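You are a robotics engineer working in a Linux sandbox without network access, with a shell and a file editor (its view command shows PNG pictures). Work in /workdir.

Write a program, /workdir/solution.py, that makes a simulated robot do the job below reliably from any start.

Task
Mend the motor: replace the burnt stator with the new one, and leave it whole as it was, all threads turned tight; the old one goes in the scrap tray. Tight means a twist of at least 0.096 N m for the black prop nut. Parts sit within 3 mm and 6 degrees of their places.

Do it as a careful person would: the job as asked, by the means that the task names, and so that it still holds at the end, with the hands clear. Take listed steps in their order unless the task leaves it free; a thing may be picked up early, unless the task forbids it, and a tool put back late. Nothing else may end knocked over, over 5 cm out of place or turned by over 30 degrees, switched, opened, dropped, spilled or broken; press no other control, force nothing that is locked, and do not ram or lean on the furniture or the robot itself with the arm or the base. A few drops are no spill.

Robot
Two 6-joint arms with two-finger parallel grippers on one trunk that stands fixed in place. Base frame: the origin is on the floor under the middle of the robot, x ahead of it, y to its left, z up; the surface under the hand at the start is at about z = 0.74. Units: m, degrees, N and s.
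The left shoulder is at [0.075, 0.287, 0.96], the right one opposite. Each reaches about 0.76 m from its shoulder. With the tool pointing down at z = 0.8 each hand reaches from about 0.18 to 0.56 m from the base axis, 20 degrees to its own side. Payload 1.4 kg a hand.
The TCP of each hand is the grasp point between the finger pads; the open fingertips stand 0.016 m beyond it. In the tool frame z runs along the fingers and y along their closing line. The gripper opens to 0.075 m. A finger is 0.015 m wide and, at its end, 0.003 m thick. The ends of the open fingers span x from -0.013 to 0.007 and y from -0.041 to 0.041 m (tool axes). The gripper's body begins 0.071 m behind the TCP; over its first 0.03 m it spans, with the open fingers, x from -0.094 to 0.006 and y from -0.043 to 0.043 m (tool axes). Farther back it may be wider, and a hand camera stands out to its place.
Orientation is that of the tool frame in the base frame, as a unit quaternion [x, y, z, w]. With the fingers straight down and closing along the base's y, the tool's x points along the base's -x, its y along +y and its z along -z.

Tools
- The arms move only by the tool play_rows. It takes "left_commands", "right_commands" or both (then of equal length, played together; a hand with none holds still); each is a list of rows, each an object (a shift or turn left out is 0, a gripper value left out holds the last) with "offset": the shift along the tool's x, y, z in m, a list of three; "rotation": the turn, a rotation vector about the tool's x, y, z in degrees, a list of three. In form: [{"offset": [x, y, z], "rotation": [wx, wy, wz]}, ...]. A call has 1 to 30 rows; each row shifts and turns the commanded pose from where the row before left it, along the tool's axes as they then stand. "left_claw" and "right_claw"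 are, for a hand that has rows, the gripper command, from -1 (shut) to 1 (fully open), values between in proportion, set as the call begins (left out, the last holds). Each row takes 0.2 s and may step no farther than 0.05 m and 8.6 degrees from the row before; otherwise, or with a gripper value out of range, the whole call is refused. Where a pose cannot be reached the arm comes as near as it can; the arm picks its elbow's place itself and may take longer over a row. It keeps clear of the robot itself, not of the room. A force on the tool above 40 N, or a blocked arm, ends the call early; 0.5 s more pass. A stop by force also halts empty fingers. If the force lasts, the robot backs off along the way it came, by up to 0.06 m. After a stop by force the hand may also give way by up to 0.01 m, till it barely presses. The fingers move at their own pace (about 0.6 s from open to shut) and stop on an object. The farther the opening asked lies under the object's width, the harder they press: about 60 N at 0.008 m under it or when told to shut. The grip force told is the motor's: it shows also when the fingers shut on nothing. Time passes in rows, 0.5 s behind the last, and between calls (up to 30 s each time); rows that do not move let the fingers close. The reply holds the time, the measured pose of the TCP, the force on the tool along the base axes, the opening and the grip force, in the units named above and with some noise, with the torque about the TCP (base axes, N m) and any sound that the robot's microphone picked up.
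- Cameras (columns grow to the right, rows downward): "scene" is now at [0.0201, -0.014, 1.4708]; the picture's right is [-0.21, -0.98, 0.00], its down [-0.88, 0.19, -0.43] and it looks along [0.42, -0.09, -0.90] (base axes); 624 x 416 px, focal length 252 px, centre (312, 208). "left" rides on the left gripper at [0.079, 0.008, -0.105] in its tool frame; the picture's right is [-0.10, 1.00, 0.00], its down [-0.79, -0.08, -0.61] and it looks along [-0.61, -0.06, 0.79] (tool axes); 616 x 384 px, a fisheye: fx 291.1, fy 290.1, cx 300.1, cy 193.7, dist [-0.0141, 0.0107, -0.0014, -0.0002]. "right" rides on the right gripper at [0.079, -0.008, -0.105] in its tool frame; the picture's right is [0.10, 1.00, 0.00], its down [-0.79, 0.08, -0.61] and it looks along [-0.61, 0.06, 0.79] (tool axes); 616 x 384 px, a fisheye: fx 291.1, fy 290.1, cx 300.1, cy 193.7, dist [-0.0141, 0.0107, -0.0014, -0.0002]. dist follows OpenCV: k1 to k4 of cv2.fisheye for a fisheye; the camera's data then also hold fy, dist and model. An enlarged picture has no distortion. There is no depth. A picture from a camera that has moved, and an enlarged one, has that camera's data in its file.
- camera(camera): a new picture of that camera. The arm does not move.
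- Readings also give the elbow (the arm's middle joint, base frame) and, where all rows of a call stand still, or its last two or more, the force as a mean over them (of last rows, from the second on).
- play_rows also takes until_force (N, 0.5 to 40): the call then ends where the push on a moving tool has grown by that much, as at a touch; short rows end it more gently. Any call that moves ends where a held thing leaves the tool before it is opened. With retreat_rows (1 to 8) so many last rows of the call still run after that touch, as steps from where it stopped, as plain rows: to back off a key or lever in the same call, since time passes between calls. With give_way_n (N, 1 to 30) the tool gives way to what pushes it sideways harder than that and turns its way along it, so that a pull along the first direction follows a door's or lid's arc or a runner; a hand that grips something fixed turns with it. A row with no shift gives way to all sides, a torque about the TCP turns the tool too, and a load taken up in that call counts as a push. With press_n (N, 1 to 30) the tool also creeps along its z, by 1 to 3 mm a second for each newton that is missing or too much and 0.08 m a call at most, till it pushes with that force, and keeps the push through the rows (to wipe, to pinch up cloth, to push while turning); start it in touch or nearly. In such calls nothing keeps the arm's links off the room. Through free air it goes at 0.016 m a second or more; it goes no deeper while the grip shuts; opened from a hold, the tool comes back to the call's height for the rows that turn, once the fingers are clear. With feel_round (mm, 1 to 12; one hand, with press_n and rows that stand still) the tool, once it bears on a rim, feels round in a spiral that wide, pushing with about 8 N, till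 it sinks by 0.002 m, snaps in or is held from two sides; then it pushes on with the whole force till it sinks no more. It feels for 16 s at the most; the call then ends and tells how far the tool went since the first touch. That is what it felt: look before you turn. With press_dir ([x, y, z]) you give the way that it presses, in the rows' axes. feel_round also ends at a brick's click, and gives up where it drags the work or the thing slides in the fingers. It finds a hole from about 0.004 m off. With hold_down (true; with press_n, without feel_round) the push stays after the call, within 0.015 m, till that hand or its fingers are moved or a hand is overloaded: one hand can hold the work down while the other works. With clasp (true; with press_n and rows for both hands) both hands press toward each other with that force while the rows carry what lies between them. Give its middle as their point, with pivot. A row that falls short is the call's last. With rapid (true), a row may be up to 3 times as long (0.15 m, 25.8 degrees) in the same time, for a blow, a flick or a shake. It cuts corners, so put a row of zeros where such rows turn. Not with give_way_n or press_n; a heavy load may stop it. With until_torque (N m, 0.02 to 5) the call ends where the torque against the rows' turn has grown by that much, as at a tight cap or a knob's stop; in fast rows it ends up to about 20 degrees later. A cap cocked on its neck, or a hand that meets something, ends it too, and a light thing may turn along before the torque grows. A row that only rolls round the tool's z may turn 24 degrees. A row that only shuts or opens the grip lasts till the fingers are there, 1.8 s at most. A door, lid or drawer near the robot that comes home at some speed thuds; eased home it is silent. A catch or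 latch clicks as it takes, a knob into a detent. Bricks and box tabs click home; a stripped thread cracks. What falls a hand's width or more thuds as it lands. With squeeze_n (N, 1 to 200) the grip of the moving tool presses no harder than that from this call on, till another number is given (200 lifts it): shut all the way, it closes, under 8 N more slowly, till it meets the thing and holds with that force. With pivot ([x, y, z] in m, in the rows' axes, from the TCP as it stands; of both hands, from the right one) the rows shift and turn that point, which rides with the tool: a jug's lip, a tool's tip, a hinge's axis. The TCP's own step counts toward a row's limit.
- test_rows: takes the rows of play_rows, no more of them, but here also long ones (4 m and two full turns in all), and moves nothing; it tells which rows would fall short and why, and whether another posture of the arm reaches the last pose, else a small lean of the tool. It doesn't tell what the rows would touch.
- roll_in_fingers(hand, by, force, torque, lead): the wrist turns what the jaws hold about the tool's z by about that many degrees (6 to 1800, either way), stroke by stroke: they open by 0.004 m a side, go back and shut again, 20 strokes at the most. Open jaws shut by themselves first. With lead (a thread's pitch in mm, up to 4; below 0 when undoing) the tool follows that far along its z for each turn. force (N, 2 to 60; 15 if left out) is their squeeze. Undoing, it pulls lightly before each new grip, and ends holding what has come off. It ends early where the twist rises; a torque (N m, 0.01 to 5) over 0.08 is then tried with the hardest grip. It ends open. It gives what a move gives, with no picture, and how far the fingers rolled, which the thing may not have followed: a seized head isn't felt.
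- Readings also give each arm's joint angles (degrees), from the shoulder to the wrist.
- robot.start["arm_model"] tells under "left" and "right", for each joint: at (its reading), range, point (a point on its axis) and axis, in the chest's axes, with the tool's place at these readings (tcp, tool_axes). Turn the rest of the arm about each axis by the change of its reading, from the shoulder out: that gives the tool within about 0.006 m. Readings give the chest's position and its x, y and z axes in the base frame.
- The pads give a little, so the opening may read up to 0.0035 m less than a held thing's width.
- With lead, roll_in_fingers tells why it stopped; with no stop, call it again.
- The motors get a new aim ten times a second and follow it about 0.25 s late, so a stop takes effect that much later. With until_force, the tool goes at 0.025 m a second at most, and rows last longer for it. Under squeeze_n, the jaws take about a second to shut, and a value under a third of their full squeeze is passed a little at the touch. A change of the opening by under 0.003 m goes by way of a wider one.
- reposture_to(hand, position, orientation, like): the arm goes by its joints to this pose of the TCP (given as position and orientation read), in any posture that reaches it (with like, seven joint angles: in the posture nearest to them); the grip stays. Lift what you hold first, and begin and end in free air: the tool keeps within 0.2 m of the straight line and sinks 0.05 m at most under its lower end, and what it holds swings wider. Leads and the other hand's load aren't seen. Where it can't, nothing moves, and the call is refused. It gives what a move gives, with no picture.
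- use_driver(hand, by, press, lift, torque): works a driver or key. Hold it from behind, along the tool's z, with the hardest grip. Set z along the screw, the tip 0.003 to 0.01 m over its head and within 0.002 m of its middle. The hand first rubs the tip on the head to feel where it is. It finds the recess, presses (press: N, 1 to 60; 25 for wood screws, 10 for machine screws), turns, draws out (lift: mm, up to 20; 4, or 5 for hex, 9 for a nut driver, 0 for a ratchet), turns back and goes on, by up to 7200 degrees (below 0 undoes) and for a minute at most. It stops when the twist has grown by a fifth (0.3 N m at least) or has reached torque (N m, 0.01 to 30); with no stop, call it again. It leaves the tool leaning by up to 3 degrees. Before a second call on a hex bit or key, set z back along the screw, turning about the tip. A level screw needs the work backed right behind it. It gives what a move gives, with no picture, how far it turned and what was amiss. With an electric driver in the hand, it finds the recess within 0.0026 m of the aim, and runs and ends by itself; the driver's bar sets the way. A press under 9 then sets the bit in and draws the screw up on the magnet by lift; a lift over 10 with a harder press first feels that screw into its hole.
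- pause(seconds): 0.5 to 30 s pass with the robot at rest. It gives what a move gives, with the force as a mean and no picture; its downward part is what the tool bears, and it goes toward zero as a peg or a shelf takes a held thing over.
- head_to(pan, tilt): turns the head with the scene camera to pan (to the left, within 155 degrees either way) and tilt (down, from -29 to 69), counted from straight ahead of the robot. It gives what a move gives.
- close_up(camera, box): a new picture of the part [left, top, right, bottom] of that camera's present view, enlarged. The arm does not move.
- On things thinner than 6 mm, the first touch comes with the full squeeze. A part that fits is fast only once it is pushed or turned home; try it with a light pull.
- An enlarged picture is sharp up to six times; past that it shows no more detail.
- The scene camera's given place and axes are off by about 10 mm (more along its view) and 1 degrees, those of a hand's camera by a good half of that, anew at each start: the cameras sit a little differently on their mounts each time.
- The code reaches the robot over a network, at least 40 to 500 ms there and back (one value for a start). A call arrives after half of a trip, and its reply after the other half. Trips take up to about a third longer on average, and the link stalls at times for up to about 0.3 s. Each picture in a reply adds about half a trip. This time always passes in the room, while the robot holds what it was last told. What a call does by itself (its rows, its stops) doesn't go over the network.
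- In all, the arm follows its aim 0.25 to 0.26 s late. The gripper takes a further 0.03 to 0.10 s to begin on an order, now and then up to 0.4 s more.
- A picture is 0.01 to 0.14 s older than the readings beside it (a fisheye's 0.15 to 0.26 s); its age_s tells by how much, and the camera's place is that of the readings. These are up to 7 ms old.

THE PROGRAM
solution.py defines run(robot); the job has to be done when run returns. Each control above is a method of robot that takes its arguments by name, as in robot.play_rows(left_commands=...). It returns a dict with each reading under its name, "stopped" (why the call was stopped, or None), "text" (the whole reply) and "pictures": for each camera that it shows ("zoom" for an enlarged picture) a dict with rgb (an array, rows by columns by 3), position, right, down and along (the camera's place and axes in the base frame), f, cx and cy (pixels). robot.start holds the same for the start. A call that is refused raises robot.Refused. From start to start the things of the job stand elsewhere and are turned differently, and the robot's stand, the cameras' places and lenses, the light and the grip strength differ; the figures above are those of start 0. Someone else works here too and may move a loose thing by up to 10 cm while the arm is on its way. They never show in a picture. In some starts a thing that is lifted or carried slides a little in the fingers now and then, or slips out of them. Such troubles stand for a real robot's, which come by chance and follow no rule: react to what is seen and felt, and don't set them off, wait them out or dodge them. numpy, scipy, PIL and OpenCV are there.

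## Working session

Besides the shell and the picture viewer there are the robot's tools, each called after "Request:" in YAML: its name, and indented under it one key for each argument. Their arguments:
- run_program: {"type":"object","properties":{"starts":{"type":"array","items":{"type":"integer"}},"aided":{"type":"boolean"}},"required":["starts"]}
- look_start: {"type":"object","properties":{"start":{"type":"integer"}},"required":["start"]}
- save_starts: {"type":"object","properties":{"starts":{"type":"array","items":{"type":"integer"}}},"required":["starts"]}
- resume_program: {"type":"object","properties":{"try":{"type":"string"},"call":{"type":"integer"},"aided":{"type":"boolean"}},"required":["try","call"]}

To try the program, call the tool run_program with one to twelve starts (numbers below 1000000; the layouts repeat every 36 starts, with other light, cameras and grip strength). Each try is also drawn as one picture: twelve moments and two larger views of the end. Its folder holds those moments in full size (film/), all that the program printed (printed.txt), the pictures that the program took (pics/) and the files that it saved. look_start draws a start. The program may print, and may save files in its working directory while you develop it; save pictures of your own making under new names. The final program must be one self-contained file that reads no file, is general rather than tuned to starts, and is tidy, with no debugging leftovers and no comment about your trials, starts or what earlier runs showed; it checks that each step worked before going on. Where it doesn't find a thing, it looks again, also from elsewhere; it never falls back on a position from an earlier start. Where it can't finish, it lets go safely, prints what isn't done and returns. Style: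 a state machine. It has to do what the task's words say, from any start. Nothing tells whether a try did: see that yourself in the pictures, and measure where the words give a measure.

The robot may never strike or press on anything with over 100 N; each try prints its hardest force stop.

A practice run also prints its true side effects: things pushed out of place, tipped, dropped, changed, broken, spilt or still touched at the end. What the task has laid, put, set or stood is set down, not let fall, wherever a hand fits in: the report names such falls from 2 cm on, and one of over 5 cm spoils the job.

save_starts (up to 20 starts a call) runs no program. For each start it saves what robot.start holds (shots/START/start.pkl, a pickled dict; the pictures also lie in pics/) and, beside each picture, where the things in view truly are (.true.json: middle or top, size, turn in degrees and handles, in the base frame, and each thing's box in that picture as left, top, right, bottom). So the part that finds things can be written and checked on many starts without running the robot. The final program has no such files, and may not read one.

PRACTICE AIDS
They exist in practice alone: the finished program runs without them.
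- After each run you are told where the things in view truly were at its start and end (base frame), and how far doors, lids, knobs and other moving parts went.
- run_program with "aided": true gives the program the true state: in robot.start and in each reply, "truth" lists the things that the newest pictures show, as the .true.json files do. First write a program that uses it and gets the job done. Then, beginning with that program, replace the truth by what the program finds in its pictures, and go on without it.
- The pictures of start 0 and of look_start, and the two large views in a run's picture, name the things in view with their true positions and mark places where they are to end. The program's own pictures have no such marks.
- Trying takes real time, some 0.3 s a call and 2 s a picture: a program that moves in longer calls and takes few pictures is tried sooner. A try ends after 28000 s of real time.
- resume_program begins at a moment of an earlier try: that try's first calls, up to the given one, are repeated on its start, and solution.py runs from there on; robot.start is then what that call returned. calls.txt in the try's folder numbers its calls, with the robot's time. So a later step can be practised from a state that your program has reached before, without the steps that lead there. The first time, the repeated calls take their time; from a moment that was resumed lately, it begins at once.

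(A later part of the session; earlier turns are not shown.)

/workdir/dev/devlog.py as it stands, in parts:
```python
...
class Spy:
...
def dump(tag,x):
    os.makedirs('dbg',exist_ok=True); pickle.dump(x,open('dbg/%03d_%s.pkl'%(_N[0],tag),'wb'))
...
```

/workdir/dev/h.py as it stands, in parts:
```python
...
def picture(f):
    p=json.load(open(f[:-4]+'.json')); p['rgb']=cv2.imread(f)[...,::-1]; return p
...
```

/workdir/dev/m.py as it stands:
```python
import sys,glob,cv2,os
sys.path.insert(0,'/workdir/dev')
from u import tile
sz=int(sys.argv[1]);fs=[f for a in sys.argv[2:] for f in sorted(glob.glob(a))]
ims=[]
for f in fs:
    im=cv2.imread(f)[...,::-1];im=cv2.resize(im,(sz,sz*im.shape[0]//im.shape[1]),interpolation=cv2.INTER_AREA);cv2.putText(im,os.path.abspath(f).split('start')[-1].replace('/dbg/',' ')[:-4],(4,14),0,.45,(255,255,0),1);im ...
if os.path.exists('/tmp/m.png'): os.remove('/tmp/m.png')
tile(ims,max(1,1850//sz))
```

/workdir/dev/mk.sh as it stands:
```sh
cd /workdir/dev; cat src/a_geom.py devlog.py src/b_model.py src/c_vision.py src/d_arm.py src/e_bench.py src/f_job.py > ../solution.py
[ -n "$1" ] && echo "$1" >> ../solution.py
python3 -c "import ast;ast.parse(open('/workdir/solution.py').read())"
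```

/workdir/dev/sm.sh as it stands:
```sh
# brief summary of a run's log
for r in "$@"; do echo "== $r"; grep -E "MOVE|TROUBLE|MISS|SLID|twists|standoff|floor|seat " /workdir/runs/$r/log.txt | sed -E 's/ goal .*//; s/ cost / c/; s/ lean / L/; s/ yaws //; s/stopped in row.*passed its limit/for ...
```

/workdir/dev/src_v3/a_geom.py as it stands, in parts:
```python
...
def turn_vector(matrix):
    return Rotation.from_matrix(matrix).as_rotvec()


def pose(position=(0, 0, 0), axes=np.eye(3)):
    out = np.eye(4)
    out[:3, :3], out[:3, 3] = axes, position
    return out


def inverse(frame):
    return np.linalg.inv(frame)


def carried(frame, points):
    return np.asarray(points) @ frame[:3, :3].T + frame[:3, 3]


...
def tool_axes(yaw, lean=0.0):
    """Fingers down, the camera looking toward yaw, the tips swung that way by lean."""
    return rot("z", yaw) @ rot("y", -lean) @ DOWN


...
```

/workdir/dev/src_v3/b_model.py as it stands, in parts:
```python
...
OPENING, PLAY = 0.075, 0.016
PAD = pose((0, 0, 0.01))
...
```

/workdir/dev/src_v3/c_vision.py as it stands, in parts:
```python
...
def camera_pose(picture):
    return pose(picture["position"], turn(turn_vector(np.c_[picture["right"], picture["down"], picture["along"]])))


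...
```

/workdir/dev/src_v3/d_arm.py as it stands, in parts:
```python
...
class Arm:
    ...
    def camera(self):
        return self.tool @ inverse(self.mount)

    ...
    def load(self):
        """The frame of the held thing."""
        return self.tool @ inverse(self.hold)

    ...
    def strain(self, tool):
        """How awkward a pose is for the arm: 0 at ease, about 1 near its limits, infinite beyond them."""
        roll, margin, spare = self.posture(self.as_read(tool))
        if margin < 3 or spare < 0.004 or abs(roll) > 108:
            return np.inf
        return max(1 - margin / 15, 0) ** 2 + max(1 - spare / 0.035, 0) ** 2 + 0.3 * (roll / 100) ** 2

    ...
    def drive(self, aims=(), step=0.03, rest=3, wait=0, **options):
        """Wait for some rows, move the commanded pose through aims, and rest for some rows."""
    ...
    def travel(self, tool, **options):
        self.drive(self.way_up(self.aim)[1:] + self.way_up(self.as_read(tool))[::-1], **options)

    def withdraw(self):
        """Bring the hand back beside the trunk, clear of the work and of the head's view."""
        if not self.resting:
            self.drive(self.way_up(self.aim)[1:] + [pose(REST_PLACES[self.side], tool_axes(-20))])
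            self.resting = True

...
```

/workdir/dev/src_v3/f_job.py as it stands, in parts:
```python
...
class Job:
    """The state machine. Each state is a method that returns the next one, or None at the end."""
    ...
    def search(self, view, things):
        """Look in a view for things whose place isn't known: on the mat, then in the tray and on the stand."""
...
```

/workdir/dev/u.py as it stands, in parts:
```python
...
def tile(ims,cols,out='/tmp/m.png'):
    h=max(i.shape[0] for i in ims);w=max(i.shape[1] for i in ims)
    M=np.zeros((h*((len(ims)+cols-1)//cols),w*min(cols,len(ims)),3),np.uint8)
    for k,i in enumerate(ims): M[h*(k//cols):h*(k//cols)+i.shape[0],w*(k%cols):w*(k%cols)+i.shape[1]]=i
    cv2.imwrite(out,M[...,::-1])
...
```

```bash
cd /workdir/dev; grep -h -E "would meet|out of reach" ../runs/0{25,26,27,28,29,30,32}*/log.txt | cut -c1-330 | sed -E 's/F \[.*w [0-9.]+ [0-9.]+//; s/approached as far as the arm can//'; echo; awk '/^ .317/{f=1} f' ../runs/032_start26/log.txt | cut -c1-200 | grep -v -E "mat shares|likely|STATE|TRUTH|recognise" | head -20; sh sm.sh 032_start24 032_start21 | grep -B1 -A1 -E "TROUBLE" | cut -c1-220; grep "TRUTH stator" ../runs/032_start2[14]/log.txt | head -12
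```

```text
 .159 r 7  t 223.1 p [443.9 -69.8 928.1] lag [27.8 20.1  3.1] [ 2.3 -3.8 -3.7]  right hand out of reach, : row 2 (row 2: joint 4 at its end (1 is at the shoulder); short by 0.014 m and 4.0 degrees)
[159] TROUBLE the right arm stopped: the pose is out of reach
 .160 r 20  t 226.7 p [ 241.2 -349.9 1016.4] lag [31.  66.2  5.4] [-1.7  2.2 14.3]  right hand out of reach, : row 15 (row 15: joint 4 at its end (1 is at the shoulder); short by 0.028 m and 5.0 degrees)
[160] TROUBLE the right arm stopped: the pose is out of reach
 .570 l 30  t 1042.9 p [400.4 -62.1 893.8] lag [ -12.2 -105.    13.2] [ -0.3  -0.9 155.9]  left hand out of reach, : row 6 (row 6: joint 4 at its end (1 is at the shoulder); short by 0.002 m and 4.0 degrees)
[571] TROUBLE the left arm stopped: the pose is out of reach
 .572 l 30  t 1046.0 p [398.2 -55.4 890.8] lag [ -67.8 -220.5   70.3] [  0.3  -1.2 156.9]  left hand out of reach, : row 3 (row 3: joint 4 at its end (1 is at the shoulder); short by 0.004 m and 4.0 degrees)
[573] TROUBLE the left arm stopped: the pose is out of reach
 .296 l 25 {'left_claw': 0.328} t 597.9 p [ 232.7 -180.5  811.5] lag [ 0.7  4.5 26.8] [0.8 0.1 0.4]  left hand out of reach, : row 21 (row 21: the arm would meet the robot's body; short by 0.004 m and 0.0 degrees)
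[297] TROUBLE the left arm stopped: the pose is out of reach
 .302 l 4  t 614.1 p [ 228.1 -186.2  782.4] lag [4.2 3.1 6.9] [ 0.2 -0.2 -0.7]  left hand out of reach, : row 2 (row 2: the arm would meet the robot's body; short by 0.006 m and 0.0 degrees)
[303] TROUBLE the left arm stopped: the pose is out of reach
 .306 l 26 {'left_claw': 0.328} t 628.3 p [ 224.5 -186.5  803.3] lag [ 0.6  2.8 10.7] [ 0.6 -0.  -0.1]  left hand out of reach, : row 23 (row 23: the arm would meet the robot's body; short by 0.009 m and 0.0 degrees)
[307] TROUBLE the left arm stopped: the pose is out of reach
 .310 l 26 {'left_claw': 0.328} t 642.2 p [ 225.1 -186.5  803.8] lag [ 1.3  2.6 11.2] [ 0.8 -0.2 -0.3]  left hand out of reach, : row 23 (row 23: the arm would meet the robot's body; short by 0.009 m and 0.0 degrees)
[311] TROUBLE the left arm stopped: the pose is out of reach
 .314 l 26 {'left_claw': 0.328} t 656.1 p [ 225.  -187.2  805.9] lag [ 1.1  2.  13.3] [ 0.4 -0.3 -0.2]  left hand out of reach, : row 23 (row 23: the arm would meet the robot's body; short by 0.011 m and 0.0 degrees)
[315] TROUBLE the left arm stopped: the pose is out of reach
 .318 l 26 {'left_claw': 0.328} t 670.1 p [ 224.7 -187.   804. ] lag [ 0.8  2.2 11.4] [ 0.8 -0.1 -0.2]  left hand out of reach, : row 23 (row 23: the arm would meet the robot's body; short by 0.009 m and 0.0 degrees)
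[319] TROUBLE the left arm stopped: the pose is out of reach
 .524 r 10  t 937.9 p [300.4 -26.4 894.4] lag [-20.6 -26.6  74.9] [  6.    1.9 -11.6]  right hand out of reach, : row 2 (row 2: the arm would meet the other arm; short by 0.007 m and 6.0 degrees)
[525] TROUBLE the right arm stopped: the pose is out of reach
 .266 r 30  t 504.9 p [373.2 114.1 766.3] lag [ 28.5 424.7 -59.4] [ 38.3 -18.2 -65.1]  right hand out of reach, : row 11 (row 11: the arm would meet the robot's body; short by 0.016 m and 5.0 degrees)
[267] TROUBLE the right arm stopped: the pose is out of reach
 .268 r 26  t 507.7 p [373.6 115.8 871.1] lag [-117.6   81.    45.5] [ 17.3 -32.2   7.3]  right hand out of reach, : row 5 (row 5: the arm would meet the other arm; short by 0.021 m and 0.0 degrees)
[269] TROUBLE the right arm stopped: the pose is out of reach
 .270 r 29  t 509.8 p [373.8 114.6 870.2] lag [-79.2 362.3  44.6] [ 29.9 -24.8 -36. ]  right hand out of reach, : row 1 (row 1: the arm would meet the other arm; short by 0.022 m and 0.0 degrees)
[271] TROUBLE the right arm stopped: the pose is out of reach
 .272 r 30  t 511.7 p [374.2 114.4 870.3] lag [ 28.1 501.2  44.7] [ 33.6 -21.6 -50.5]  right hand out of reach, : row 1 (row 1: the arm would meet the other arm; short by 0.022 m and 0.0 degrees)
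[273] TROUBLE the right arm stopped: the pose is out of reach
 .274 r 30  t 513.8 p [374.4 113.9 870.1] lag [ 68.3 473.1  44.5] [ 40.7 -14.1 -79.4]  right hand out of reach, : row 1 (row 1: the arm would meet the other arm; short by 0.024 m and 0.0 degrees)
[275] TROUBLE the right arm stopped: the pose is out of reach
 .276 r 30  t 515.8 p [374.3 113.5 869.9] lag [-97.9 311.7  44.3] [ 37.3 -18.  -65. ]  right hand out of reach, : row 1 (row 1: the arm would meet the other arm; short by 0.021 m and 0.0 degrees)
[277] TROUBLE the right arm stopped: the pose is out of reach
 .278 r 30  t 517.8 p [374.5 113.2 870.9] lag [ -4.2 540.   45.3] [ 33.7 -21.6 -50.5]  right hand out of reach, : row 1 (row 1: the arm would meet the other arm; short by 0.02 m and 0.0 degrees)
[279] TROUBLE the right arm stopped: the pose is out of reach
 .280 r 30  t 519.8 p [374.6 113.  872. ] lag [-40.  578.7  46.4] [ 37.4 -17.9 -65.1]  right hand out of reach, : row 1 (row 1: the arm would meet the other arm; short by 0.02 m and 0.0 degrees)
[281] TROUBLE the right arm stopped: the pose is out of reach
 .282 r 27  t 521.8 p [374.7 112.8 872.5] lag [-108.1   26.3   46.9] [ 25.8 -27.6 -21.6]  right hand out of reach, : row 1 (row 1: the arm would meet the other arm; short by 0.02 m and 0.0 degrees)
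[283] TROUBLE the right arm stopped: the pose is out of reach
 .284 r 23  t 523.8 p [375.  112.8 874. ] lag [-166.2   85.6   48.4] [ 17.1 -32.2   7. ]  right hand out of reach, : row 1 (row 1: the arm would meet the other arm; short by 0.018 m and 0.0 degrees)
[285] TROUBLE the right arm stopped: the pose is out of reach
 .304 r 12 {'right_claw': 1.0} t 567.5 p [360.8 -18.4 855.5] lag [-21.2  45.3  45.3] [-41.9  30.5 135.8]  right hand out of reach, : row 4 (row 4: joint 4 at its end (1 is at the shoulder); short by 0.023 m and 0.0 degrees)
[305] TROUBLE the right arm stopped: the pose is out of reach
 .306 r 12 {'right_claw': 1.0} t 569.6 p [360.4 -19.9 855.1] lag [-21.6  44.   44.9] [-41.9  31.3 135.8]  right hand out of reach, : row 1 (row 1: the arm would meet the other arm; short by 0.02 m and 0.0 degrees)
[307] TROUBLE the right arm stopped: the pose is out of reach
 .308 r 12 {'right_claw': 1.0} t 571.7 p [360.6 -17.8 855.7] lag [-21.4  45.9  45.5] [-41.9  30.7 135.9]  right hand out of reach, : row 1 (row 1: the arm would meet the other arm; short by 0.019 m and 0.0 degrees)
[308] TROUBLE the right arm stopped: the pose is out of reach
 .309 r 12 {'right_claw': 1.0} t 573.0 p [360.6 -17.9 855.7] lag [-21.4  45.9  45.5] [-42.   30.7 136. ]  right hand out of reach, : row 1 (row 1: joint 4 at its end (1 is at the shoulder); short by 0.019 m and 0.0 degrees)
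[309] TROUBLE the right arm stopped: the pose is out of reach
 .310 r 12 {'right_claw': 1.0} t 574.4 p [360.6 -17.8 855.7] lag [-21.5  46.1  45.5] [-42.   30.8 135.9]  right hand out of reach, : row 1 (row 1: joint 4 at its end (1 is at the shoulder); short by 0.02 m and 0.0 degrees)
[310] TROUBLE the right arm stopped: the pose is out of reach
 .302 r 6  t 533.3 p [ 240.2 -138.3  775.1] lag [ 6.1 -3.8 11.3] [-0.4 -0.  -0.6]  right hand out of reach, : row 3 (row 3: the arm would meet the robot's body; short by 0.005 m and 0.0 degrees)
[303] TROUBLE the right arm stopped: the pose is out of reach
 .289 r 18  t 530.2 p [ 182.4 -152.1  802.9] lag [ -37.9  250.3 -205.4] [-2.3  8.9 37. ]  right hand out of reach, : row 1 (row 1: the arm would meet the robot's body; short by 0.014 m and 0.0 degrees)
[290] TROUBLE the right arm stopped: the pose is out of reach
 .317 r 7  t 596.1 p [ 191. -149.  782.] lag [ 4.2 -0.8 15.6] [-0.5 -0.   1.5]  right hand out of reach, : row 4 (row 4: the arm would meet the robot's body; short by 0.006 m and 0.0 degrees)
[317] TROUBLE the right arm stopped: the pose is out of reach
 .319 r 19  t 598.3 p [ 191.2 -149.2  782. ] lag [ -28.1  255.1 -226.8] [-7.7 20.5 63.7]  right hand out of reach, : row 1 (row 1: the arm would meet the robot's body; short by 0.02 m and 0.0 degrees)
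[319] TROUBLE the right arm stopped: the pose is out of reach
 .320 r 19  t 599.5 p [ 192.8 -147.2  800.1] lag [ -26.6  257.1 -208.6] [-7.6 20.  63.9]  right hand out of reach, : row 2 (row 2: the arm would meet the robot's body; short by 0.017 m and 0.0 degrees)
[321] TROUBLE the right arm stopped: the pose is out of reach

 .317 r 7  t 596.1 p [ 191. -149.  782.] lag [ 4.2 -0.8 15.6] [-0.5 -0.   1.5] F [-0.6, -0.2, 0.3] Tz -0.03 w 50.0 0.0 right hand out of reach, approached as far as the arm can: row 4 (row 4: the arm 
[317] TROUBLE the right arm stopped: the pose is out of reach
 .318 l 1 {'left_claw': -0.573} t 597.4 p [ 207.   248.5 1006.7] lag [ 1.2 -0.2 -0.5] [ 0.3 -0.3  0.5] F [0.44, -0.04, 0.59] Tz 0.0 w 15.9 0.0 
 .319 r 19  t 598.3 p [ 191.2 -149.2  782. ] lag [ -28.1  255.1 -226.8] [-7.7 20.5 63.7] F [-1.1, 0.2, -0.8] Tz -0.02 w 50.0 0.1 right hand out of reach, approached as far as the arm can: row 1 (row 1
[319] TROUBLE the right arm stopped: the pose is out of reach
 .320 r 19  t 599.5 p [ 192.8 -147.2  800.1] lag [ -26.6  257.1 -208.6] [-7.6 20.  63.9] F [-0.3, -0.2, -1.8] Tz 0.03 w 50.0 0.0 right hand out of reach, approached as far as the arm can: row 2 (row 2
[321] TROUBLE the right arm stopped: the pose is out of reach
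 .322 r 19  t 604.8 p [ 221.5 -402.2 1007.4] lag [-0.2 -0.5 -0.8] [-0.5 -0.1 -0.7] F [-1.03, 0.44, -0.71] Tz -0.06 w 50.0 0.1 
 .323 l 6  t 606.6 p [ 206.7  248.3 1006.6] lag [ 0.9 -0.3 -0.6] [ 0.2 -0.3  0.6] F [0.45, -0.41, 0.24] Tz 0.05 w 15.9 0.1 
[324] MOVE new stator right cost 7.81 lean -20 yaws [-20, 119] goal [ 0.3997 -0.0604  0.786 ] 149
 .325 r 20 {'right_claw': 0.328} t 612.4 p [ 188.2 -151.   798.8] lag [ 1.5 -2.9  0.4] [-0.3 -0.1  0.5] F [0.17, -0.29, 0.48] Tz 0.02 w 50.0 0.0 
[326] TROUBLE the new stator doesn't show where it was
[291] MOVE new stator right c0.80 L-10[-23, -26]; floor 17.0;
[296] TROUBLE the fingers met something on their way down beside the new stator;
[298] MOVE new stator right c2.34 L20[140, 4];
[303] TROUBLE the right arm stopped: the pose is out of reach;
[306] MOVE new stator right c0.87 L-10[22, -26]; floor 12.0;
[311] TROUBLE the fingers met something on their way down beside the new stator;
[313] MOVE new stator right c0.63 L-0[80, 4]; floor 4.6; seat 0.4; standoff -0.2 yaw -120.3;
--
[282] MOVE new stator right c0.07 L5[30, 19];
[284] TROUBLE the new stator doesn't show where it was;
[286] MOVE new stator right c5.30 L-30[90, 105]; floor 14.9;
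[292] TROUBLE the fingers met something on their way down beside the new stator;
[294] MOVE new stator right c2.02 L-10[75, -41]; floor 11.4;
[299] TROUBLE the fingers met something on their way down beside the new stator;
[301] MOVE new stator right c2.51 L-20[66, 109]; floor 16.1;
[306] TROUBLE the fingers met something on their way down beside the new stator;
[308] MOVE new stator right c2.48 L25[-51, 19]; floor -0.0; seat 0.2; standoff 0.1 yaw 59.4;
../runs/032_start21/log.txt:[0]       TRUTH stator [0.325, -0.215] [0.74, 0.756] yaw -110.0 tilt 0
../runs/032_start21/log.txt:[283]       TRUTH stator [0.362, -0.281] [0.74, 0.756] yaw -113.0 tilt 0
../runs/032_start21/log.txt:[284]       TRUTH stator [0.365, -0.287] [0.74, 0.757] yaw -113.0 tilt 0
../runs/032_start21/log.txt:[285]       TRUTH stator [0.374, -0.303] [0.74, 0.756] yaw -113.0 tilt 0
../runs/032_start21/log.txt:[321]       TRUTH stator [0.374, -0.304] [0.764, 0.78] yaw -113.0 tilt 0
../runs/032_start21/log.txt:[323]       TRUTH stator [0.417, -0.09] [0.871, 0.887] yaw -42.0 tilt 1
../runs/032_start21/log.txt:[325]       TRUTH stator [0.416, -0.09] [0.863, 0.88] yaw -42.0 tilt 1
../runs/032_start21/log.txt:[326]       TRUTH stator [0.417, -0.089] [0.863, 0.879] yaw -42.0 tilt 0
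../runs/032_start21/log.txt:[329]       TRUTH stator [0.417, -0.089] [0.858, 0.875] yaw -42.0 tilt 1
../runs/032_start21/log.txt:[330]       TRUTH stator [0.417, -0.088] [0.858, 0.874] yaw -42.0 tilt 1
../runs/032_start21/log.txt:[331]       TRUTH stator [0.419, -0.088] [0.858, 0.875] yaw -42.0 tilt 1
../runs/032_start21/log.txt:[332]       TRUTH stator [0.419, -0.087] [0.858, 0.875] yaw -42.0 tilt 0
```

View /workdir/runs/032_start26/film.png

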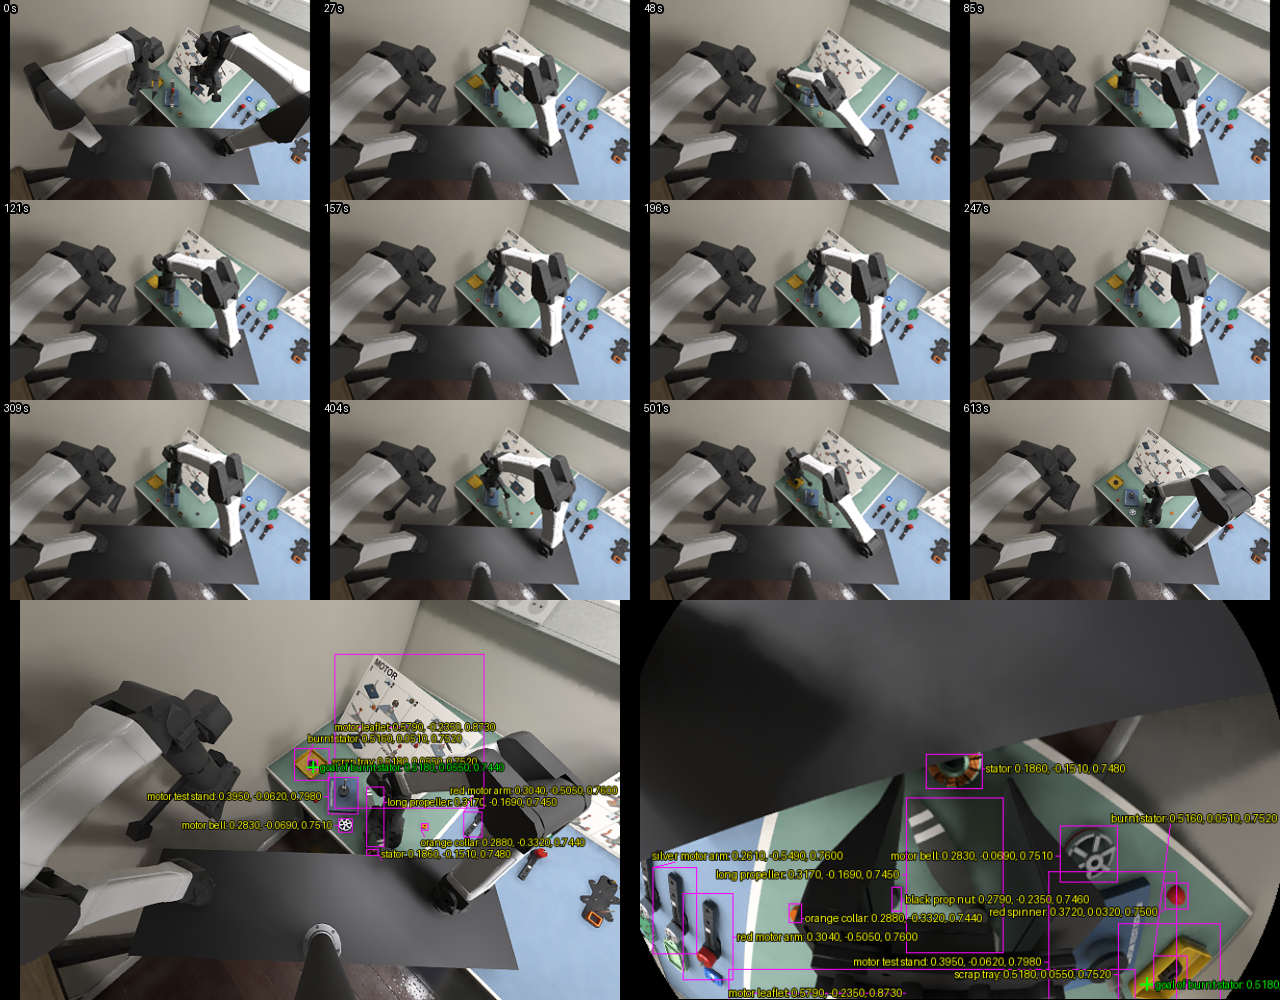

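```bash
cd /workdir/dev; awk '/^\[286\] MOVE/{f=1} /^\[316\]/{f=0} f' ../runs/032_start21/log.txt | cut -c1-200 | grep -v -E "mat shares|likely|STATE|TRUTH" | sed -E 's/ Tz.*//' | head -48;  awk '/^\[291\] MOVE/{f=1} /^ .320/{f=0} f' ../runs/032_start24/log.txt | cut -c1-200 | grep -v -E "mat shares|likely|STATE|TRUTH" | sed -E 's/ Tz.*//'| head -48; python3 m.py 400 '../runs/032_start21/dbg/28[58]_new*' '../runs/032_start21/dbg/296_new*' '../runs/032_start21/dbg/303_new*' '../runs/032_start24/dbg/293_new*' '../runs/032_start24/dbg/30[08]_new*'
```

```text
[286] MOVE new stator right cost 5.30 lean -30 yaws [90, 105] goal [ 0.32  -0.095  0.74 ] 15
 .287 r 27 {'right_claw': 0.328} t 488.5 p [ 386.7 -305.   799.2] lag [-0.6  0.9  0.2] [ 0.5  0.2 -0.6] F [-0.19, 0.05, 0.38]
[288] recognise new stator q0.65 c0.32 [ 385.9 -300.6  733.4] d [-1.5  5.4 -6.6] yaw -15.2 tilt 0.8
 .289 r 7  t 490.8 p [ 389.2 -300.8  761.2] lag [ 3.2 -0.1  0.8] [-0.3 -0.4  0.7] F [-1.13, -0.56, 0.3]
 .290 r 3  t 491.9 p [ 386.5 -302.   761. ] lag [ 2.7 -1.4  0.5] [-0.4 -0.1  0.7] F [0.4, 0.23, 0.02]
 .291 r 6  t 493.7 p [ 383.7 -302.5  753.9] lag [-0.  -1.8  8.8] [-1.3  0.8  1. ] F [1.23, 3.52, 10.37]
 .292 r 3  t 494.9 p [ 384.3 -302.7  755.4] lag [ 0.5 -2.   1.5] [-0.9  0.5  0.9] F [2.1, 1.84, 1.06]
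[292] floor 14.9
[292] TROUBLE the fingers met something on their way down beside the new stator
 .293 r 25  t 500.5 p [ 230.5 -400.2 1010.3] lag [ 0.6 -2.3 -1.3] [-0.6  0.1  0.5] F [0.3, -0.27, 0.09]
[294] MOVE new stator right cost 2.02 lean -10 yaws [75, -41] goal [ 0.4307 -0.0866  0.786 ] -131
 .295 r 24 {'right_claw': 0.328} t 506.7 p [ 384.3 -299.   792.3] lag [-1.5  1.6  0.7] [ 0.6  0.2 -0.5] F [-0.07, -0.06, 0.66]
[296] recognise new stator q0.68 c0.50 [ 385.1 -297.1  732.4] d [-0.7  3.6 -1. ] yaw -23.7 tilt 2.7
 .297 r 7  t 509.0 p [ 383.2 -297.5  759. ] lag [-1.8 -0.1  0.4] [-0.1  0.4  0.8] F [-1.23, -0.31, 0.3]
 .298 r 6  t 510.8 p [ 383.7 -297.4  749.2] lag [-1.3  0.   5.9] [-0.   0.6  0.6] F [1.53, 2.39, 12.81]
 .299 r 3  t 511.9 p [ 383.9 -297.5  750.2] lag [-1.1 -0.1  1. ] [-0.1  0.5  0.6] F [2.15, 1.81, 4.66]
[299] floor 11.4
[299] TROUBLE the fingers met something on their way down beside the new stator
 .300 r 22  t 516.9 p [ 229.9 -400.  1010.2] lag [ 0.  -2.2 -1.4] [-0.3  0.2  0.7] F [-0.28, -0.14, -0.88]
[301] MOVE new stator right cost 2.51 lean -20 yaws [66, 109] goal [ 0.4307 -0.0866  0.786 ] 19
 .302 r 24 {'right_claw': 0.328} t 523.1 p [ 383.9 -295.8  791.8] lag [-1.2  1.4  0.7] [ 0.7  0.  -0.5] F [0.0, -0.09, 0.36]
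[303] recognise new stator q0.68 c0.44 [ 384.6 -298.7  729.9] d [-0.4 -1.3 -2.5] yaw -20.6 tilt 0.9
 .304 r 7  t 525.5 p [ 382.7 -297.6  757.7] lag [-1.9  1.1  1.1] [ 0.6  0.3 -0.6] F [-0.32, -0.14, 0.44]
 .305 r 6  t 527.3 p [ 382.5 -299.3  750.9] lag [-2.  -0.4 10.1] [-0.6  0.9 -0.2] F [2.91, 6.78, 18.9]
 .306 r 3  t 528.5 p [ 382.5 -299.1  752.9] lag [-2.1 -0.2  2. ] [-0.4  0.6 -0.2] F [2.1, 3.55, 5.79]
[306] floor 16.1
[306] TROUBLE the fingers met something on their way down beside the new stator
 .307 r 23  t 533.6 p [ 229.2 -400.4 1010.7] lag [-0.6 -2.6 -0.9] [-0.3  0.3  0.6] F [-0.25, -0.33, -0.73]
[308] MOVE new stator right cost 2.48 lean 25 yaws [-51, 19] goal [ 0.4307 -0.0866  0.786 ] 49
 .309 r 18 {'right_claw': 0.328} t 538.7 p [ 383.6 -296.9  791. ] lag [-1.   1.7  0.8] [0.6 0.5 0.7] F [0.03, -0.05, 0.34]
[310] recognise new stator q0.92 c0.36 [ 383.1 -302.9  739.7] d [-1.6 -4.1  9.8] yaw -23.0 tilt 2.0
 .311 r 5  t 540.7 p [ 382.5 -301.1  768.5] lag [-0.8  1.9  0.6] [0.5 0.3 0.5] F [0.03, 0.04, 0.78]
 .312 r 6  t 542.4 p [ 382.3 -301.1  753. ] lag [-1.   1.9  0.7] [0.4 0.4 0.5] F [-0.37, 0.07, 0.68]
 .313 r 3  t 543.6 p [ 382.4 -301.   751.1] lag [-0.9  2.   0.8] [0.4 0.4 0.5] F [-0.09, 0.18, 0.85]
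 .314 r 3  t 544.8 p [ 382.6 -301.1  748.4] lag [-0.8  1.8  0.1] [0.4 0.4 0.5] F [0.14, -0.35, 0.77]
 .315 r 3  t 545.9 p [ 381.8 -301.   747.7] lag [-1.6  1.9  1.4] [0.4 0.4 0.4] F [-0.33, 0.54, 4.22]
 .316 r 3  t 547.1 p [ 382.  -301.2  747.9] lag [-1.4  1.7  0.2] [0.3 0.3 0.5] F [-0.97, 0.84, 4.65]
[291] MOVE new stator right cost 0.80 lean -10 yaws [-23, -26] goal [ 0.4086 -0.1505  0.786 ] 4
 .292 r 19 {'right_claw': 0.328} t 511.9 p [ 241. -138.  799.] lag [ 0.3 -2.3  0.8] [-0.4 -0.3  0.1] F [-0.12, 0.08, 0.42]
[293] recognise new stator q0.74 c0.48 [ 249.8 -138.7  729.7] d [  9.1  -2.9 -10.3] yaw 20.1 tilt 2.7
 .294 r 8  t 514.6 p [ 248.6 -138.9  757.7] lag [-1.1  0.1  1.8] [ 0.2  0.3 -0.4] F [-0.75, -0.58, 0.67]
 .295 r 7  t 516.7 p [ 244.7 -140.2  749.9] lag [-4.7 -1.1 10.8] [-0.5  1.7 -0.3] F [6.87, 0.48, 30.38]
 .296 r 3  t 518.0 p [ 248.5 -138.5  752.9] lag [-1.1  0.5  3. ] [ 0.1  0.5 -0.3] F [4.26, 0.58, 11.32]
[296] floor 17.0
[296] TROUBLE the fingers met something on their way down beside the new stator
 .297 r 19  t 522.4 p [ 228.6 -402.2 1012.6] lag [-0.6  1.2  0.7] [ 0.1 -0.5 -0.3] F [-0.96, 0.09, -0.76]
[298] MOVE new stator right cost 2.34 lean 20 yaws [140, 4] goal [ 0.4086 -0.1505  0.786 ] -116
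 .299 r 30 {'right_claw': 0.328} t 530.3 p [ 246.2 -143.5  791.2] lag [-3.4 -4.3  1.6] [-1.1  0.7 -0.3] F [0.3, 0.2, -0.8]
 .300 r 3 {'right_claw': 0.328} t 531.5 p [ 249.5 -140.4  789.9] lag [-0.3 -1.3  0.3] [-0.6 -0.1 -0.1] F [-0.13, -0.06, 0.86]
[301] recognise new stator q0.65 c0.40 [ 234.  -134.4  736. ] d [-15.7   4.6   6.3] yaw 22.1 tilt 0.3
 .302 r 6  t 533.3 p [ 240.2 -138.3  775.1] lag [ 6.1 -3.8 11.3] [-0.4 -0.  -0.6] F [-0.2, 0.6, 2.4]
[303] TROUBLE the right arm stopped: the pose is out of reach
 .304 r 30  t 540.9 p [ 230.2 -404.4 1012. ] lag [ 1.  -1.1  0.1] [ 0.1 -0.5  0.5] F [-1.06, 0.44, -0.69]
 .305 r 1  t 541.7 p [ 230.2 -404.3 1012. ] lag [ 1.  -1.   0.1] [ 0.1 -0.5  0.5] F [-1.11, 1.06, -1.29]
[306] MOVE new stator right cost 0.87 lean -10 yaws [22, -26] goal [ 0.4086 -0.1505  0.786 ] -26
 .307 r 20 {'right_claw': 0.328} t 546.8 p [ 235.2 -136.6  795.2] lag [ 1.  -2.1  1. ] [-0.3 -0.1  0.3] F [-0.15, -0.3, 0.19]
[308] recognise new stator q0.69 c0.46 [ 244.9 -136.5  734.2] d [10.8 -2.1 -1.8] yaw 20.4 tilt 0.8
 .309 r 7  t 549.4 p [ 244.2 -137.6  761.1] lag [-0.7 -0.9  0.7] [-0.2 -0.3  0.4] F [-0.47, 0.33, 0.64]
 .310 r 6  t 551.3 p [ 242.8 -139.1  751.2] lag [-2.  -2.4  6.4] [-0.7  0.3  0.2] F [2.9, 3.12, 18.92]
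 .311 r 3  t 552.5 p [ 243.7 -138.2  752.5] lag [-1.2 -1.5  1.3] [-0.4 -0.   0.3] F [2.21, 2.72, 7.94]
[311] floor 12.0
[311] TROUBLE the fingers met something on their way down beside the new stator
 .312 r 19  t 557.0 p [ 230.2 -403.6 1011.4] lag [ 1.  -0.2 -0.5] [-0.1 -0.4 -0.3] F [-0.82, -0.01, -1.07]
[313] MOVE new stator right cost 0.63 lean -0 yaws [80, 4] goal [ 0.4086 -0.1505  0.786 ] -56
 .314 r 23 {'right_claw': 0.328} t 562.8 p [ 243.9 -139.2  793.7] lag [-0.9 -2.6  1.6] [-0.5  0.  -0.5] F [-0.25, 0.19, 0.37]
[315] recognise new stator q0.68 c0.46 [ 241.6 -138.2  737.4] d [-3.3 -1.7  3.3] yaw 16.3 tilt 1.4
 .316 r 6  t 565.2 p [ 241.7 -139.8  764.1] lag [ 0.2 -1.4  0.7] [-0.3 -0.1  0.4] F [0.04, -0.29, 0.67]
 .317 r 6  t 567.0 p [ 241.7 -139.2  748.7] lag [ 0.2 -0.8  1. ] [-0.2 -0.1  0.2] F [0.39, 0.1, 0.45]
 .318 r 3  t 568.3 p [ 241.4 -139.6  747.5] lag [ 0.  -1.2  1.8] [-0.4  0.   0.2] F [-0.05, -0.45, 8.8]
 .319 r 3  t 569.5 p [ 241.4 -139.1  748. ] lag [-0.1 -0.6  0.5] [-0.3 -0.   0.2] F [1.46, 1.12, 4.41]
[319] floor 4.6
```

View /tmp/m.png

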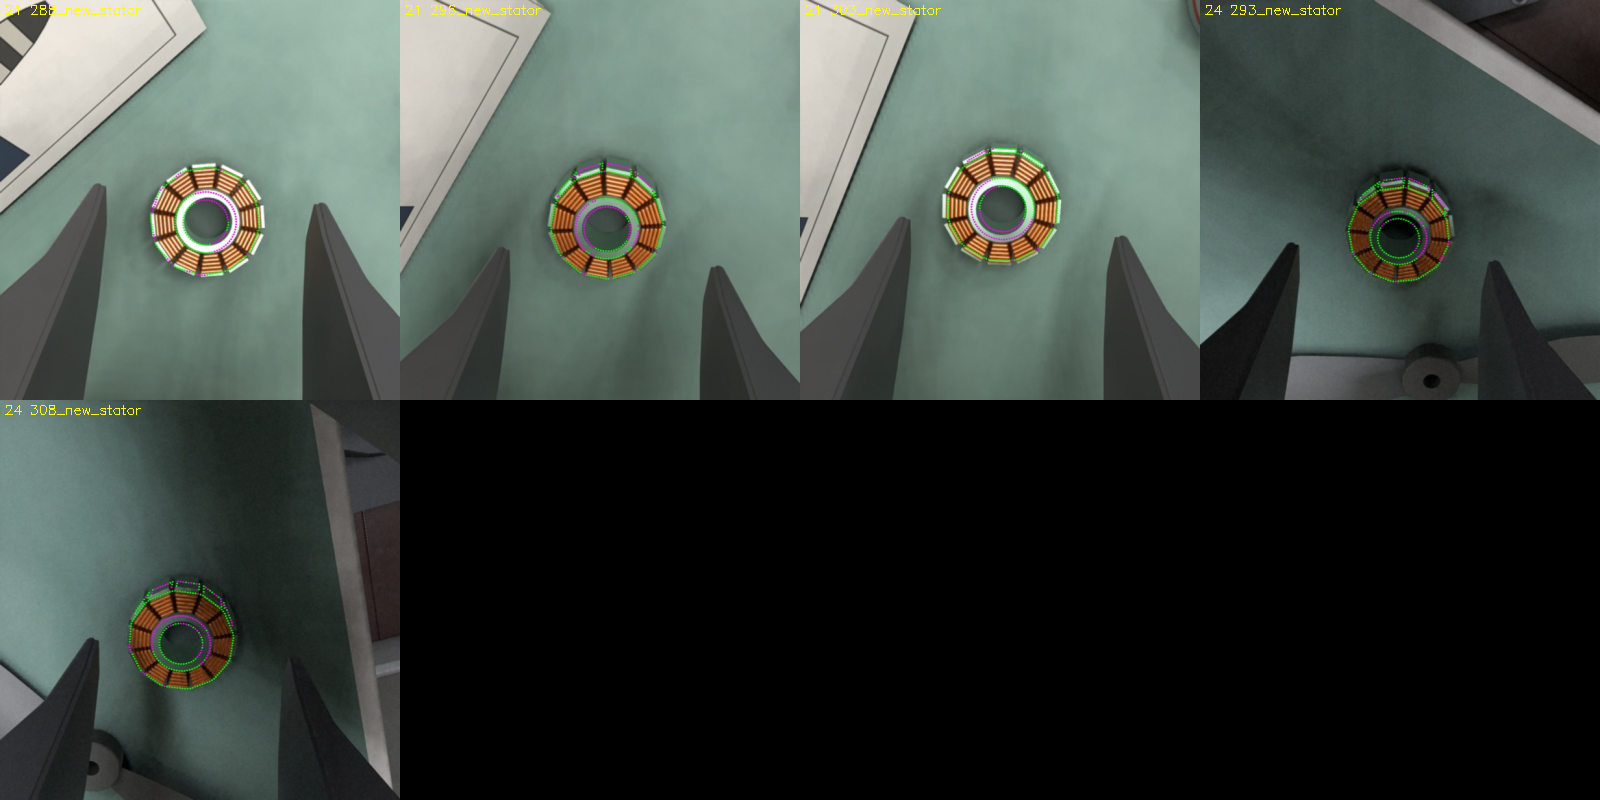

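```bash
cd /workdir/dev; cat > x5.py <<'E'
def run(robot):
    import re
    job=Job(Spy(robot)); r,l=job.arms
    l.withdraw()
    # look at the trunk
    for k,(p,yaw,lean) in enumerate([((0.42,-0.05,0.92),135,30),((0.36,0.0,0.90),145,45),((0.30,-0.45,0.86),-135,45)]):
        try:
            r.travel(pose(p,tool_axes(yaw,lean)),opening=OPENING)
        except Trouble as e: print(e)
        robot.camera(camera='right')
    out=[]
    for arm,ys in ((r,(-0.08,-0.15,-0.25)),(l,(-0.08,-0.15))):
        for o in job.arms: o.withdraw()
        for y in ys:
            for yaw in range(-150,181,15):
                top=pose((0.28,y,0.93),tool_axes(yaw,0))
                if arm.strain(top)>5: continue
                try: arm.drive([top])
                except Trouble as e: print(y,yaw,e); continue
                for lean in (-40,-30,-20,-10,0,15,30,45):
                    for z in (0.75,0.80):
                        way=[pose((x,y,z),tool_axes(yaw,lean))@inverse(PAD) for x in 0.29-0.006*np.arange(30)]
                        rows=[];a=arm.aim
                        for w in way:
                            c=inverse(a)@w; a=w; rows.append(dict(offset=c[:3,3].tolist(),rotation=np.degrees(turn_vector(c[:3,:3])).tolist()))
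                        if min(arm.strain(w) for w in way[:3])==np.inf: continue
                        t=robot.test_rows(**{arm.side+'_commands':rows})['text']
                        out.append((arm.side,y,yaw,lean,z,t))
    pickle.dump(out,open('tr.pkl','wb')); print(len(out)); print(out[40])
E
sh mk.sh "$(cat x5.py)"
```

```text
(no output)
```

Request:
run_program:
  starts: [53]
  aided: true

```text
start 53: the program ran to its end; ended at 279 s after 849 calls; force stops 0; side effects: none; picture: runs/033_start53/film.png
truly, at the start (base frame, m): motor test stand middle [0.537, -0.213, 0.798], turned 174.0 degrees; stator middle [0.408, -0.154, 0.748], turned 39.0 degrees; motor bell middle [0.537, -0.213, 0.805], turned 174.0 degrees; long propeller middle [0.537, -0.213, 0.821], turned -96.0 degrees; orange collar middle [0.537, -0.213, 0.83], turned 174.0 degrees; black prop nut middle [0.537, -0.213, 0.841], turned 174.0 degrees; red spinner middle [0.537, -0.213, 0.858], turned 174.0 degrees; burnt stator middle [0.537, -0.213, 0.794], turned 174.0 degrees; scrap top [0.608, -0.055, 0.744], turned -54.0 degrees; red motor arm middle [0.446, -0.505, 0.76], turned -45.0 degrees; silver motor arm middle [0.402, -0.549, 0.76], turned -45.0 degrees; silver motor arm middle [0.358, -0.593, 0.76], turned -45.0 degrees; scrap tray middle [0.608, -0.055, 0.752], turned -54.0 degrees; red motor arm middle [0.314, -0.637, 0.76], turned -45.0 degrees
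truly, at the end (base frame, m): motor test stand middle [0.537, -0.213, 0.798], turned 174.0 degrees; stator middle [0.408, -0.154, 0.748], turned 39.0 degrees; motor bell middle [0.537, -0.213, 0.805], turned 174.0 degrees; long propeller middle [0.537, -0.213, 0.821], turned -96.0 degrees; red spinner middle [0.537, -0.213, 0.858], turned 174.0 degrees; scrap top [0.608, -0.055, 0.744], turned -54.0 degrees; scrap tray middle [0.608, -0.055, 0.752], turned -54.0 degrees; silver motor arm middle [0.402, -0.549, 0.76], turned -45.0 degrees; silver motor arm middle [0.358, -0.593, 0.76], turned -45.0 degrees; red motor arm middle [0.446, -0.505, 0.76], turned -45.0 degrees; red motor arm middle [0.314, -0.637, 0.76], turned -45.0 degrees
the right arm stopped: the pose is out of reach
the right arm stopped: the pose is out of reach
781
('right', -0.08, -30, 45, 0.75, "right hand would fall short: row 1, 2, 3, 4, 5, 6, 7, 8, 9, 10, 11, 12, 13, 14, 15, 16, 17, 18, 19, 20, 21, 22, 23, 24, 25, 26, 27, 28, 29, 30 (row 1: the arm would meet the robot's body; short by 0.056 m and 15.0 degrees; no clear posture reaches the last pose from here)")
```

```bash
cd /workdir/dev; grep -h "out of reach" ../runs/033_start53/log.txt | cut -c1-400 | sed -E 's/F \[.*w [0-9.]+ [0-9.]+//'; python3 - <<'E'
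import pickle,re,collections
D=pickle.load(open('/workdir/runs/033_start53/tr.pkl','rb'))
T={}
for s,y,yaw,lean,z,t in D:
    m=re.search(r'\(row (\d+): (.*?); short by ([\d.]+)',t)
    if m: 
        k='b' if 'body' in m.group(2) else 'o' if 'other' in m.group(2) else 'j' if 'joint' in m.group(2) else '?'
        T[s,y,z,yaw,lean]='%d%s'%(290-6*(int(m.group(1))-2),k)
    else: T[s,y,z,yaw,lean]='ok'
for s,y,z in [('right',-.15,.75),('right',-.15,.80),('right',-.25,.75),('left',-.08,.75)]:
    print(s,y,z)
    for yaw in range(-150,181,15):
        r=[T.get((s,y,z,yaw,l),'-') for l in (-40,-30,-20,-10,0,15,30,45)]
        if set(r)!={'-'}: print('%5d'%yaw,*['%5s'%x for x in r])
E
python3 m.py 600 '../runs/033_start53/pics/*[1-9]_right.png'
```

```text
 .3 r 11 {'right_claw': 1.0} t 11.8 p [361.4  -5.7 894. ] lag [ 6.6 -9.8  1.5] [-0.9 -3.5 -1.9]  right hand out of reach, approached as far as the arm can: row 6 (row 6: joint 4, 6 at its end (1 is at the shoulder); short by 0.01 m and 3.0 degrees)
 .6 r 13 {'right_claw': 1.0} t 21.6 p [ 299.3 -435.9  896.3] lag [ 2.9 20.2 43.4] [-0.1 -0.2 14.4]  right hand out of reach, approached as far as the arm can: row 6 (row 6: joint 6 at its end (1 is at the shoulder); short by 0.008 m and 6.0 degrees)
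right -0.15 0.75
  -75  212b  218b  218b  224b  224b     -     -     -
  -60  200b  206b  206b  218b  218b  248b  260b     -
  -45  182b  188b  194b  206b  212b  272b  284b  296b
  -30  170b  176b  182b  194b  200b  284b  296b  296b
  -15  152b  158b  170b  176b  188b  296b  296b  296b
    0  134b  146b  152b  164b  170b  296b  296b  296b
   15  152b  158b  170b  176b  188b  296b  296b  296b
   30  170b  176b  182b  194b  200b  278b  296b  296b
   45  182b  188b  200b  206b  212b  260b  272b  278b
   60  200b  206b  212b  218b  224b  230b  242b  248b
   75  218b  218b  218b  224b  230b  230b  236b  242b
   90  230b  230b  230b  230b  230b  230b  230b  230b
  105  242b  248b  254b  254b  248b  242b  236b  230b
  120  266b  260b  272b  272b  266b  254b  242b     -
  135  296b  296b  284b  284b  272b  260b     -     -
  150  296b  296b  296b  284b  278b     -     -     -
right -0.15 0.8
  -75  212b  218b  218b  218b  224b     -     -     -
  -60  206b  206b  212b  212b  218b  230b  248b     -
  -45  200b  200b  200b  200b  212b  224b  272b  296b
  -30  194b  194b  194b  194b  200b  212b  290b  296b
  -15  182b  182b  182b  182b  188b  200b  296b  296b
    0  176b  170b  170b  170b  170b  188b  290b  296b
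   15  182b  182b  182b  182b  188b  200b  296b  296b
   30  194b  194b  194b  194b  200b  212b  290b  296b
   45  200b  200b  200b  200b  212b  224b  266b  284b
   60  206b  206b  212b  212b  218b  230b  236b  248b
   75  218b  218b  218b  218b  224b  230b  236b  242b
   90  230b  230b  230b  230b  224b  224b  230b  230b
  105  254b  254b  254b  254b  242b  230b  218b  212b
  120  278b  278b  278b  272b  254b  230b  218b     -
  135  296b  296b  290b  284b  266b  230b     -     -
  150  296b  296b  296b  284b  266b     -     -     -
right -0.25 0.75
 -105  242b  248b  248b  248b  248b     -     -     -
  -90  230b  230b  230b  230b  230b  230b     -     -
  -75  212b  218b  218b  224b  224b  230b  236b     -
  -60  200b  206b  206b  218b  218b  248b  260b  260b
  -45  182b  188b  194b  206b  212b  272b  284b  296b
  -30  170b  176b  182b  194b  200b  284b  296b  296b
  -15  152b  158b  170b  176b  200b  296b  296b     -
    0  134b  146b  152b  170b  200b  296b  296b     -
   15  152b  158b  170b  176b  200b  296b  296b     -
   30  170b  176b  182b  194b  200b  278b  296b     -
   45  182b  188b  200b  206b  212b  260b  272b  278b
   60  200b  206b  212b  218b  224b  230b  242b  248b
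   75  218b  218b  218b  224b  230b  230b  236b  242b
   90  230b  230b  230b  230b  230b  230b  230b  230b
  105  242b  248b  254b  254b  248b  242b  236b     -
  120  266b  260b  272b  272b  266b     -     -     -
left -0.08 0.75
 -150  296b  296b  296b  284b  278b  260b  236b  212b
 -135     -  296b  284b  284b  272b  260b  242b  218b
 -120     -     -  272b  272b  266b  254b  242b  230b
    0     -     -  152b  164b  170b  296b  296b  296b
   15     -  158b  170b  176b  188b  296b  296b  296b
   30  170b  176b  182b  194b  200b  284b  296b  296b
   45  182b  188b  194b  200b  212b  272b     -     -
```

View /tmp/m.png

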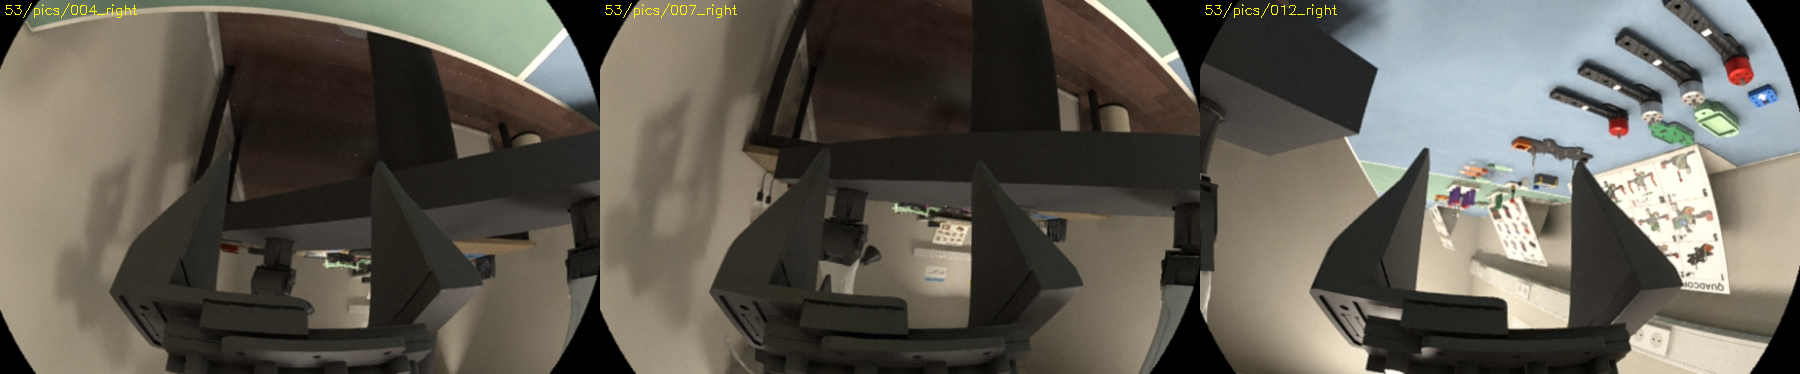

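```bash
cd /workdir/dev; sh mk.sh; cat > tr1.py <<'E'
from h import *
def proj(p,P):
    c=carried(inverse(camera_pose(p)),P)
    if 'dist' in p:
        r=np.hypot(c[:,0],c[:,1]); th=np.arctan2(r,c[:,2]); k=p['dist']; th=th*(1+k[0]*th**2+k[1]*th**4+k[2]*th**6+k[3]*th**8)
        return c[:,:2]/r[:,None]*th[:,None]*p['f']+[p['cx'],p['cy']]
    return c[:,:2]/c[:,2:]*p['f']+[p['cx'],p['cy']]
X,Y,Z0,Z1=[float(a) for a in sys.argv[1:5]]
ims=[]
for f in ['/workdir/runs/033_start53/pics/%s.png'%n for n in ('007_right','012_right')]+['/workdir/shots/%d/pics/000_scene.png'%k for k in (0,1)]:
    p=picture(f); im=cv2.resize((255*(p['rgb']/255)**.6).astype('u1'),None,fx=1.4,fy=1.4); im=np.ascontiguousarray(im[:537,:862])
    E=[((X,-Y,z),(X,Y,z)) for z in(Z0,Z1)]+[((X,y,z),(-.1,y,z)) for y in(-Y,Y) for z in (Z0,Z1)]
    for a,b in E:
        for q in proj(p,np.linspace(a,b,50)): cv2.circle(im,tuple((q*1.4).round().astype(int)),1,(255,0,0),-1)
    ims.append(im)
tile(ims,2)
E
./py tr1.py 0.15 0.42 0.77 0.83
```

```text
(no output)
```

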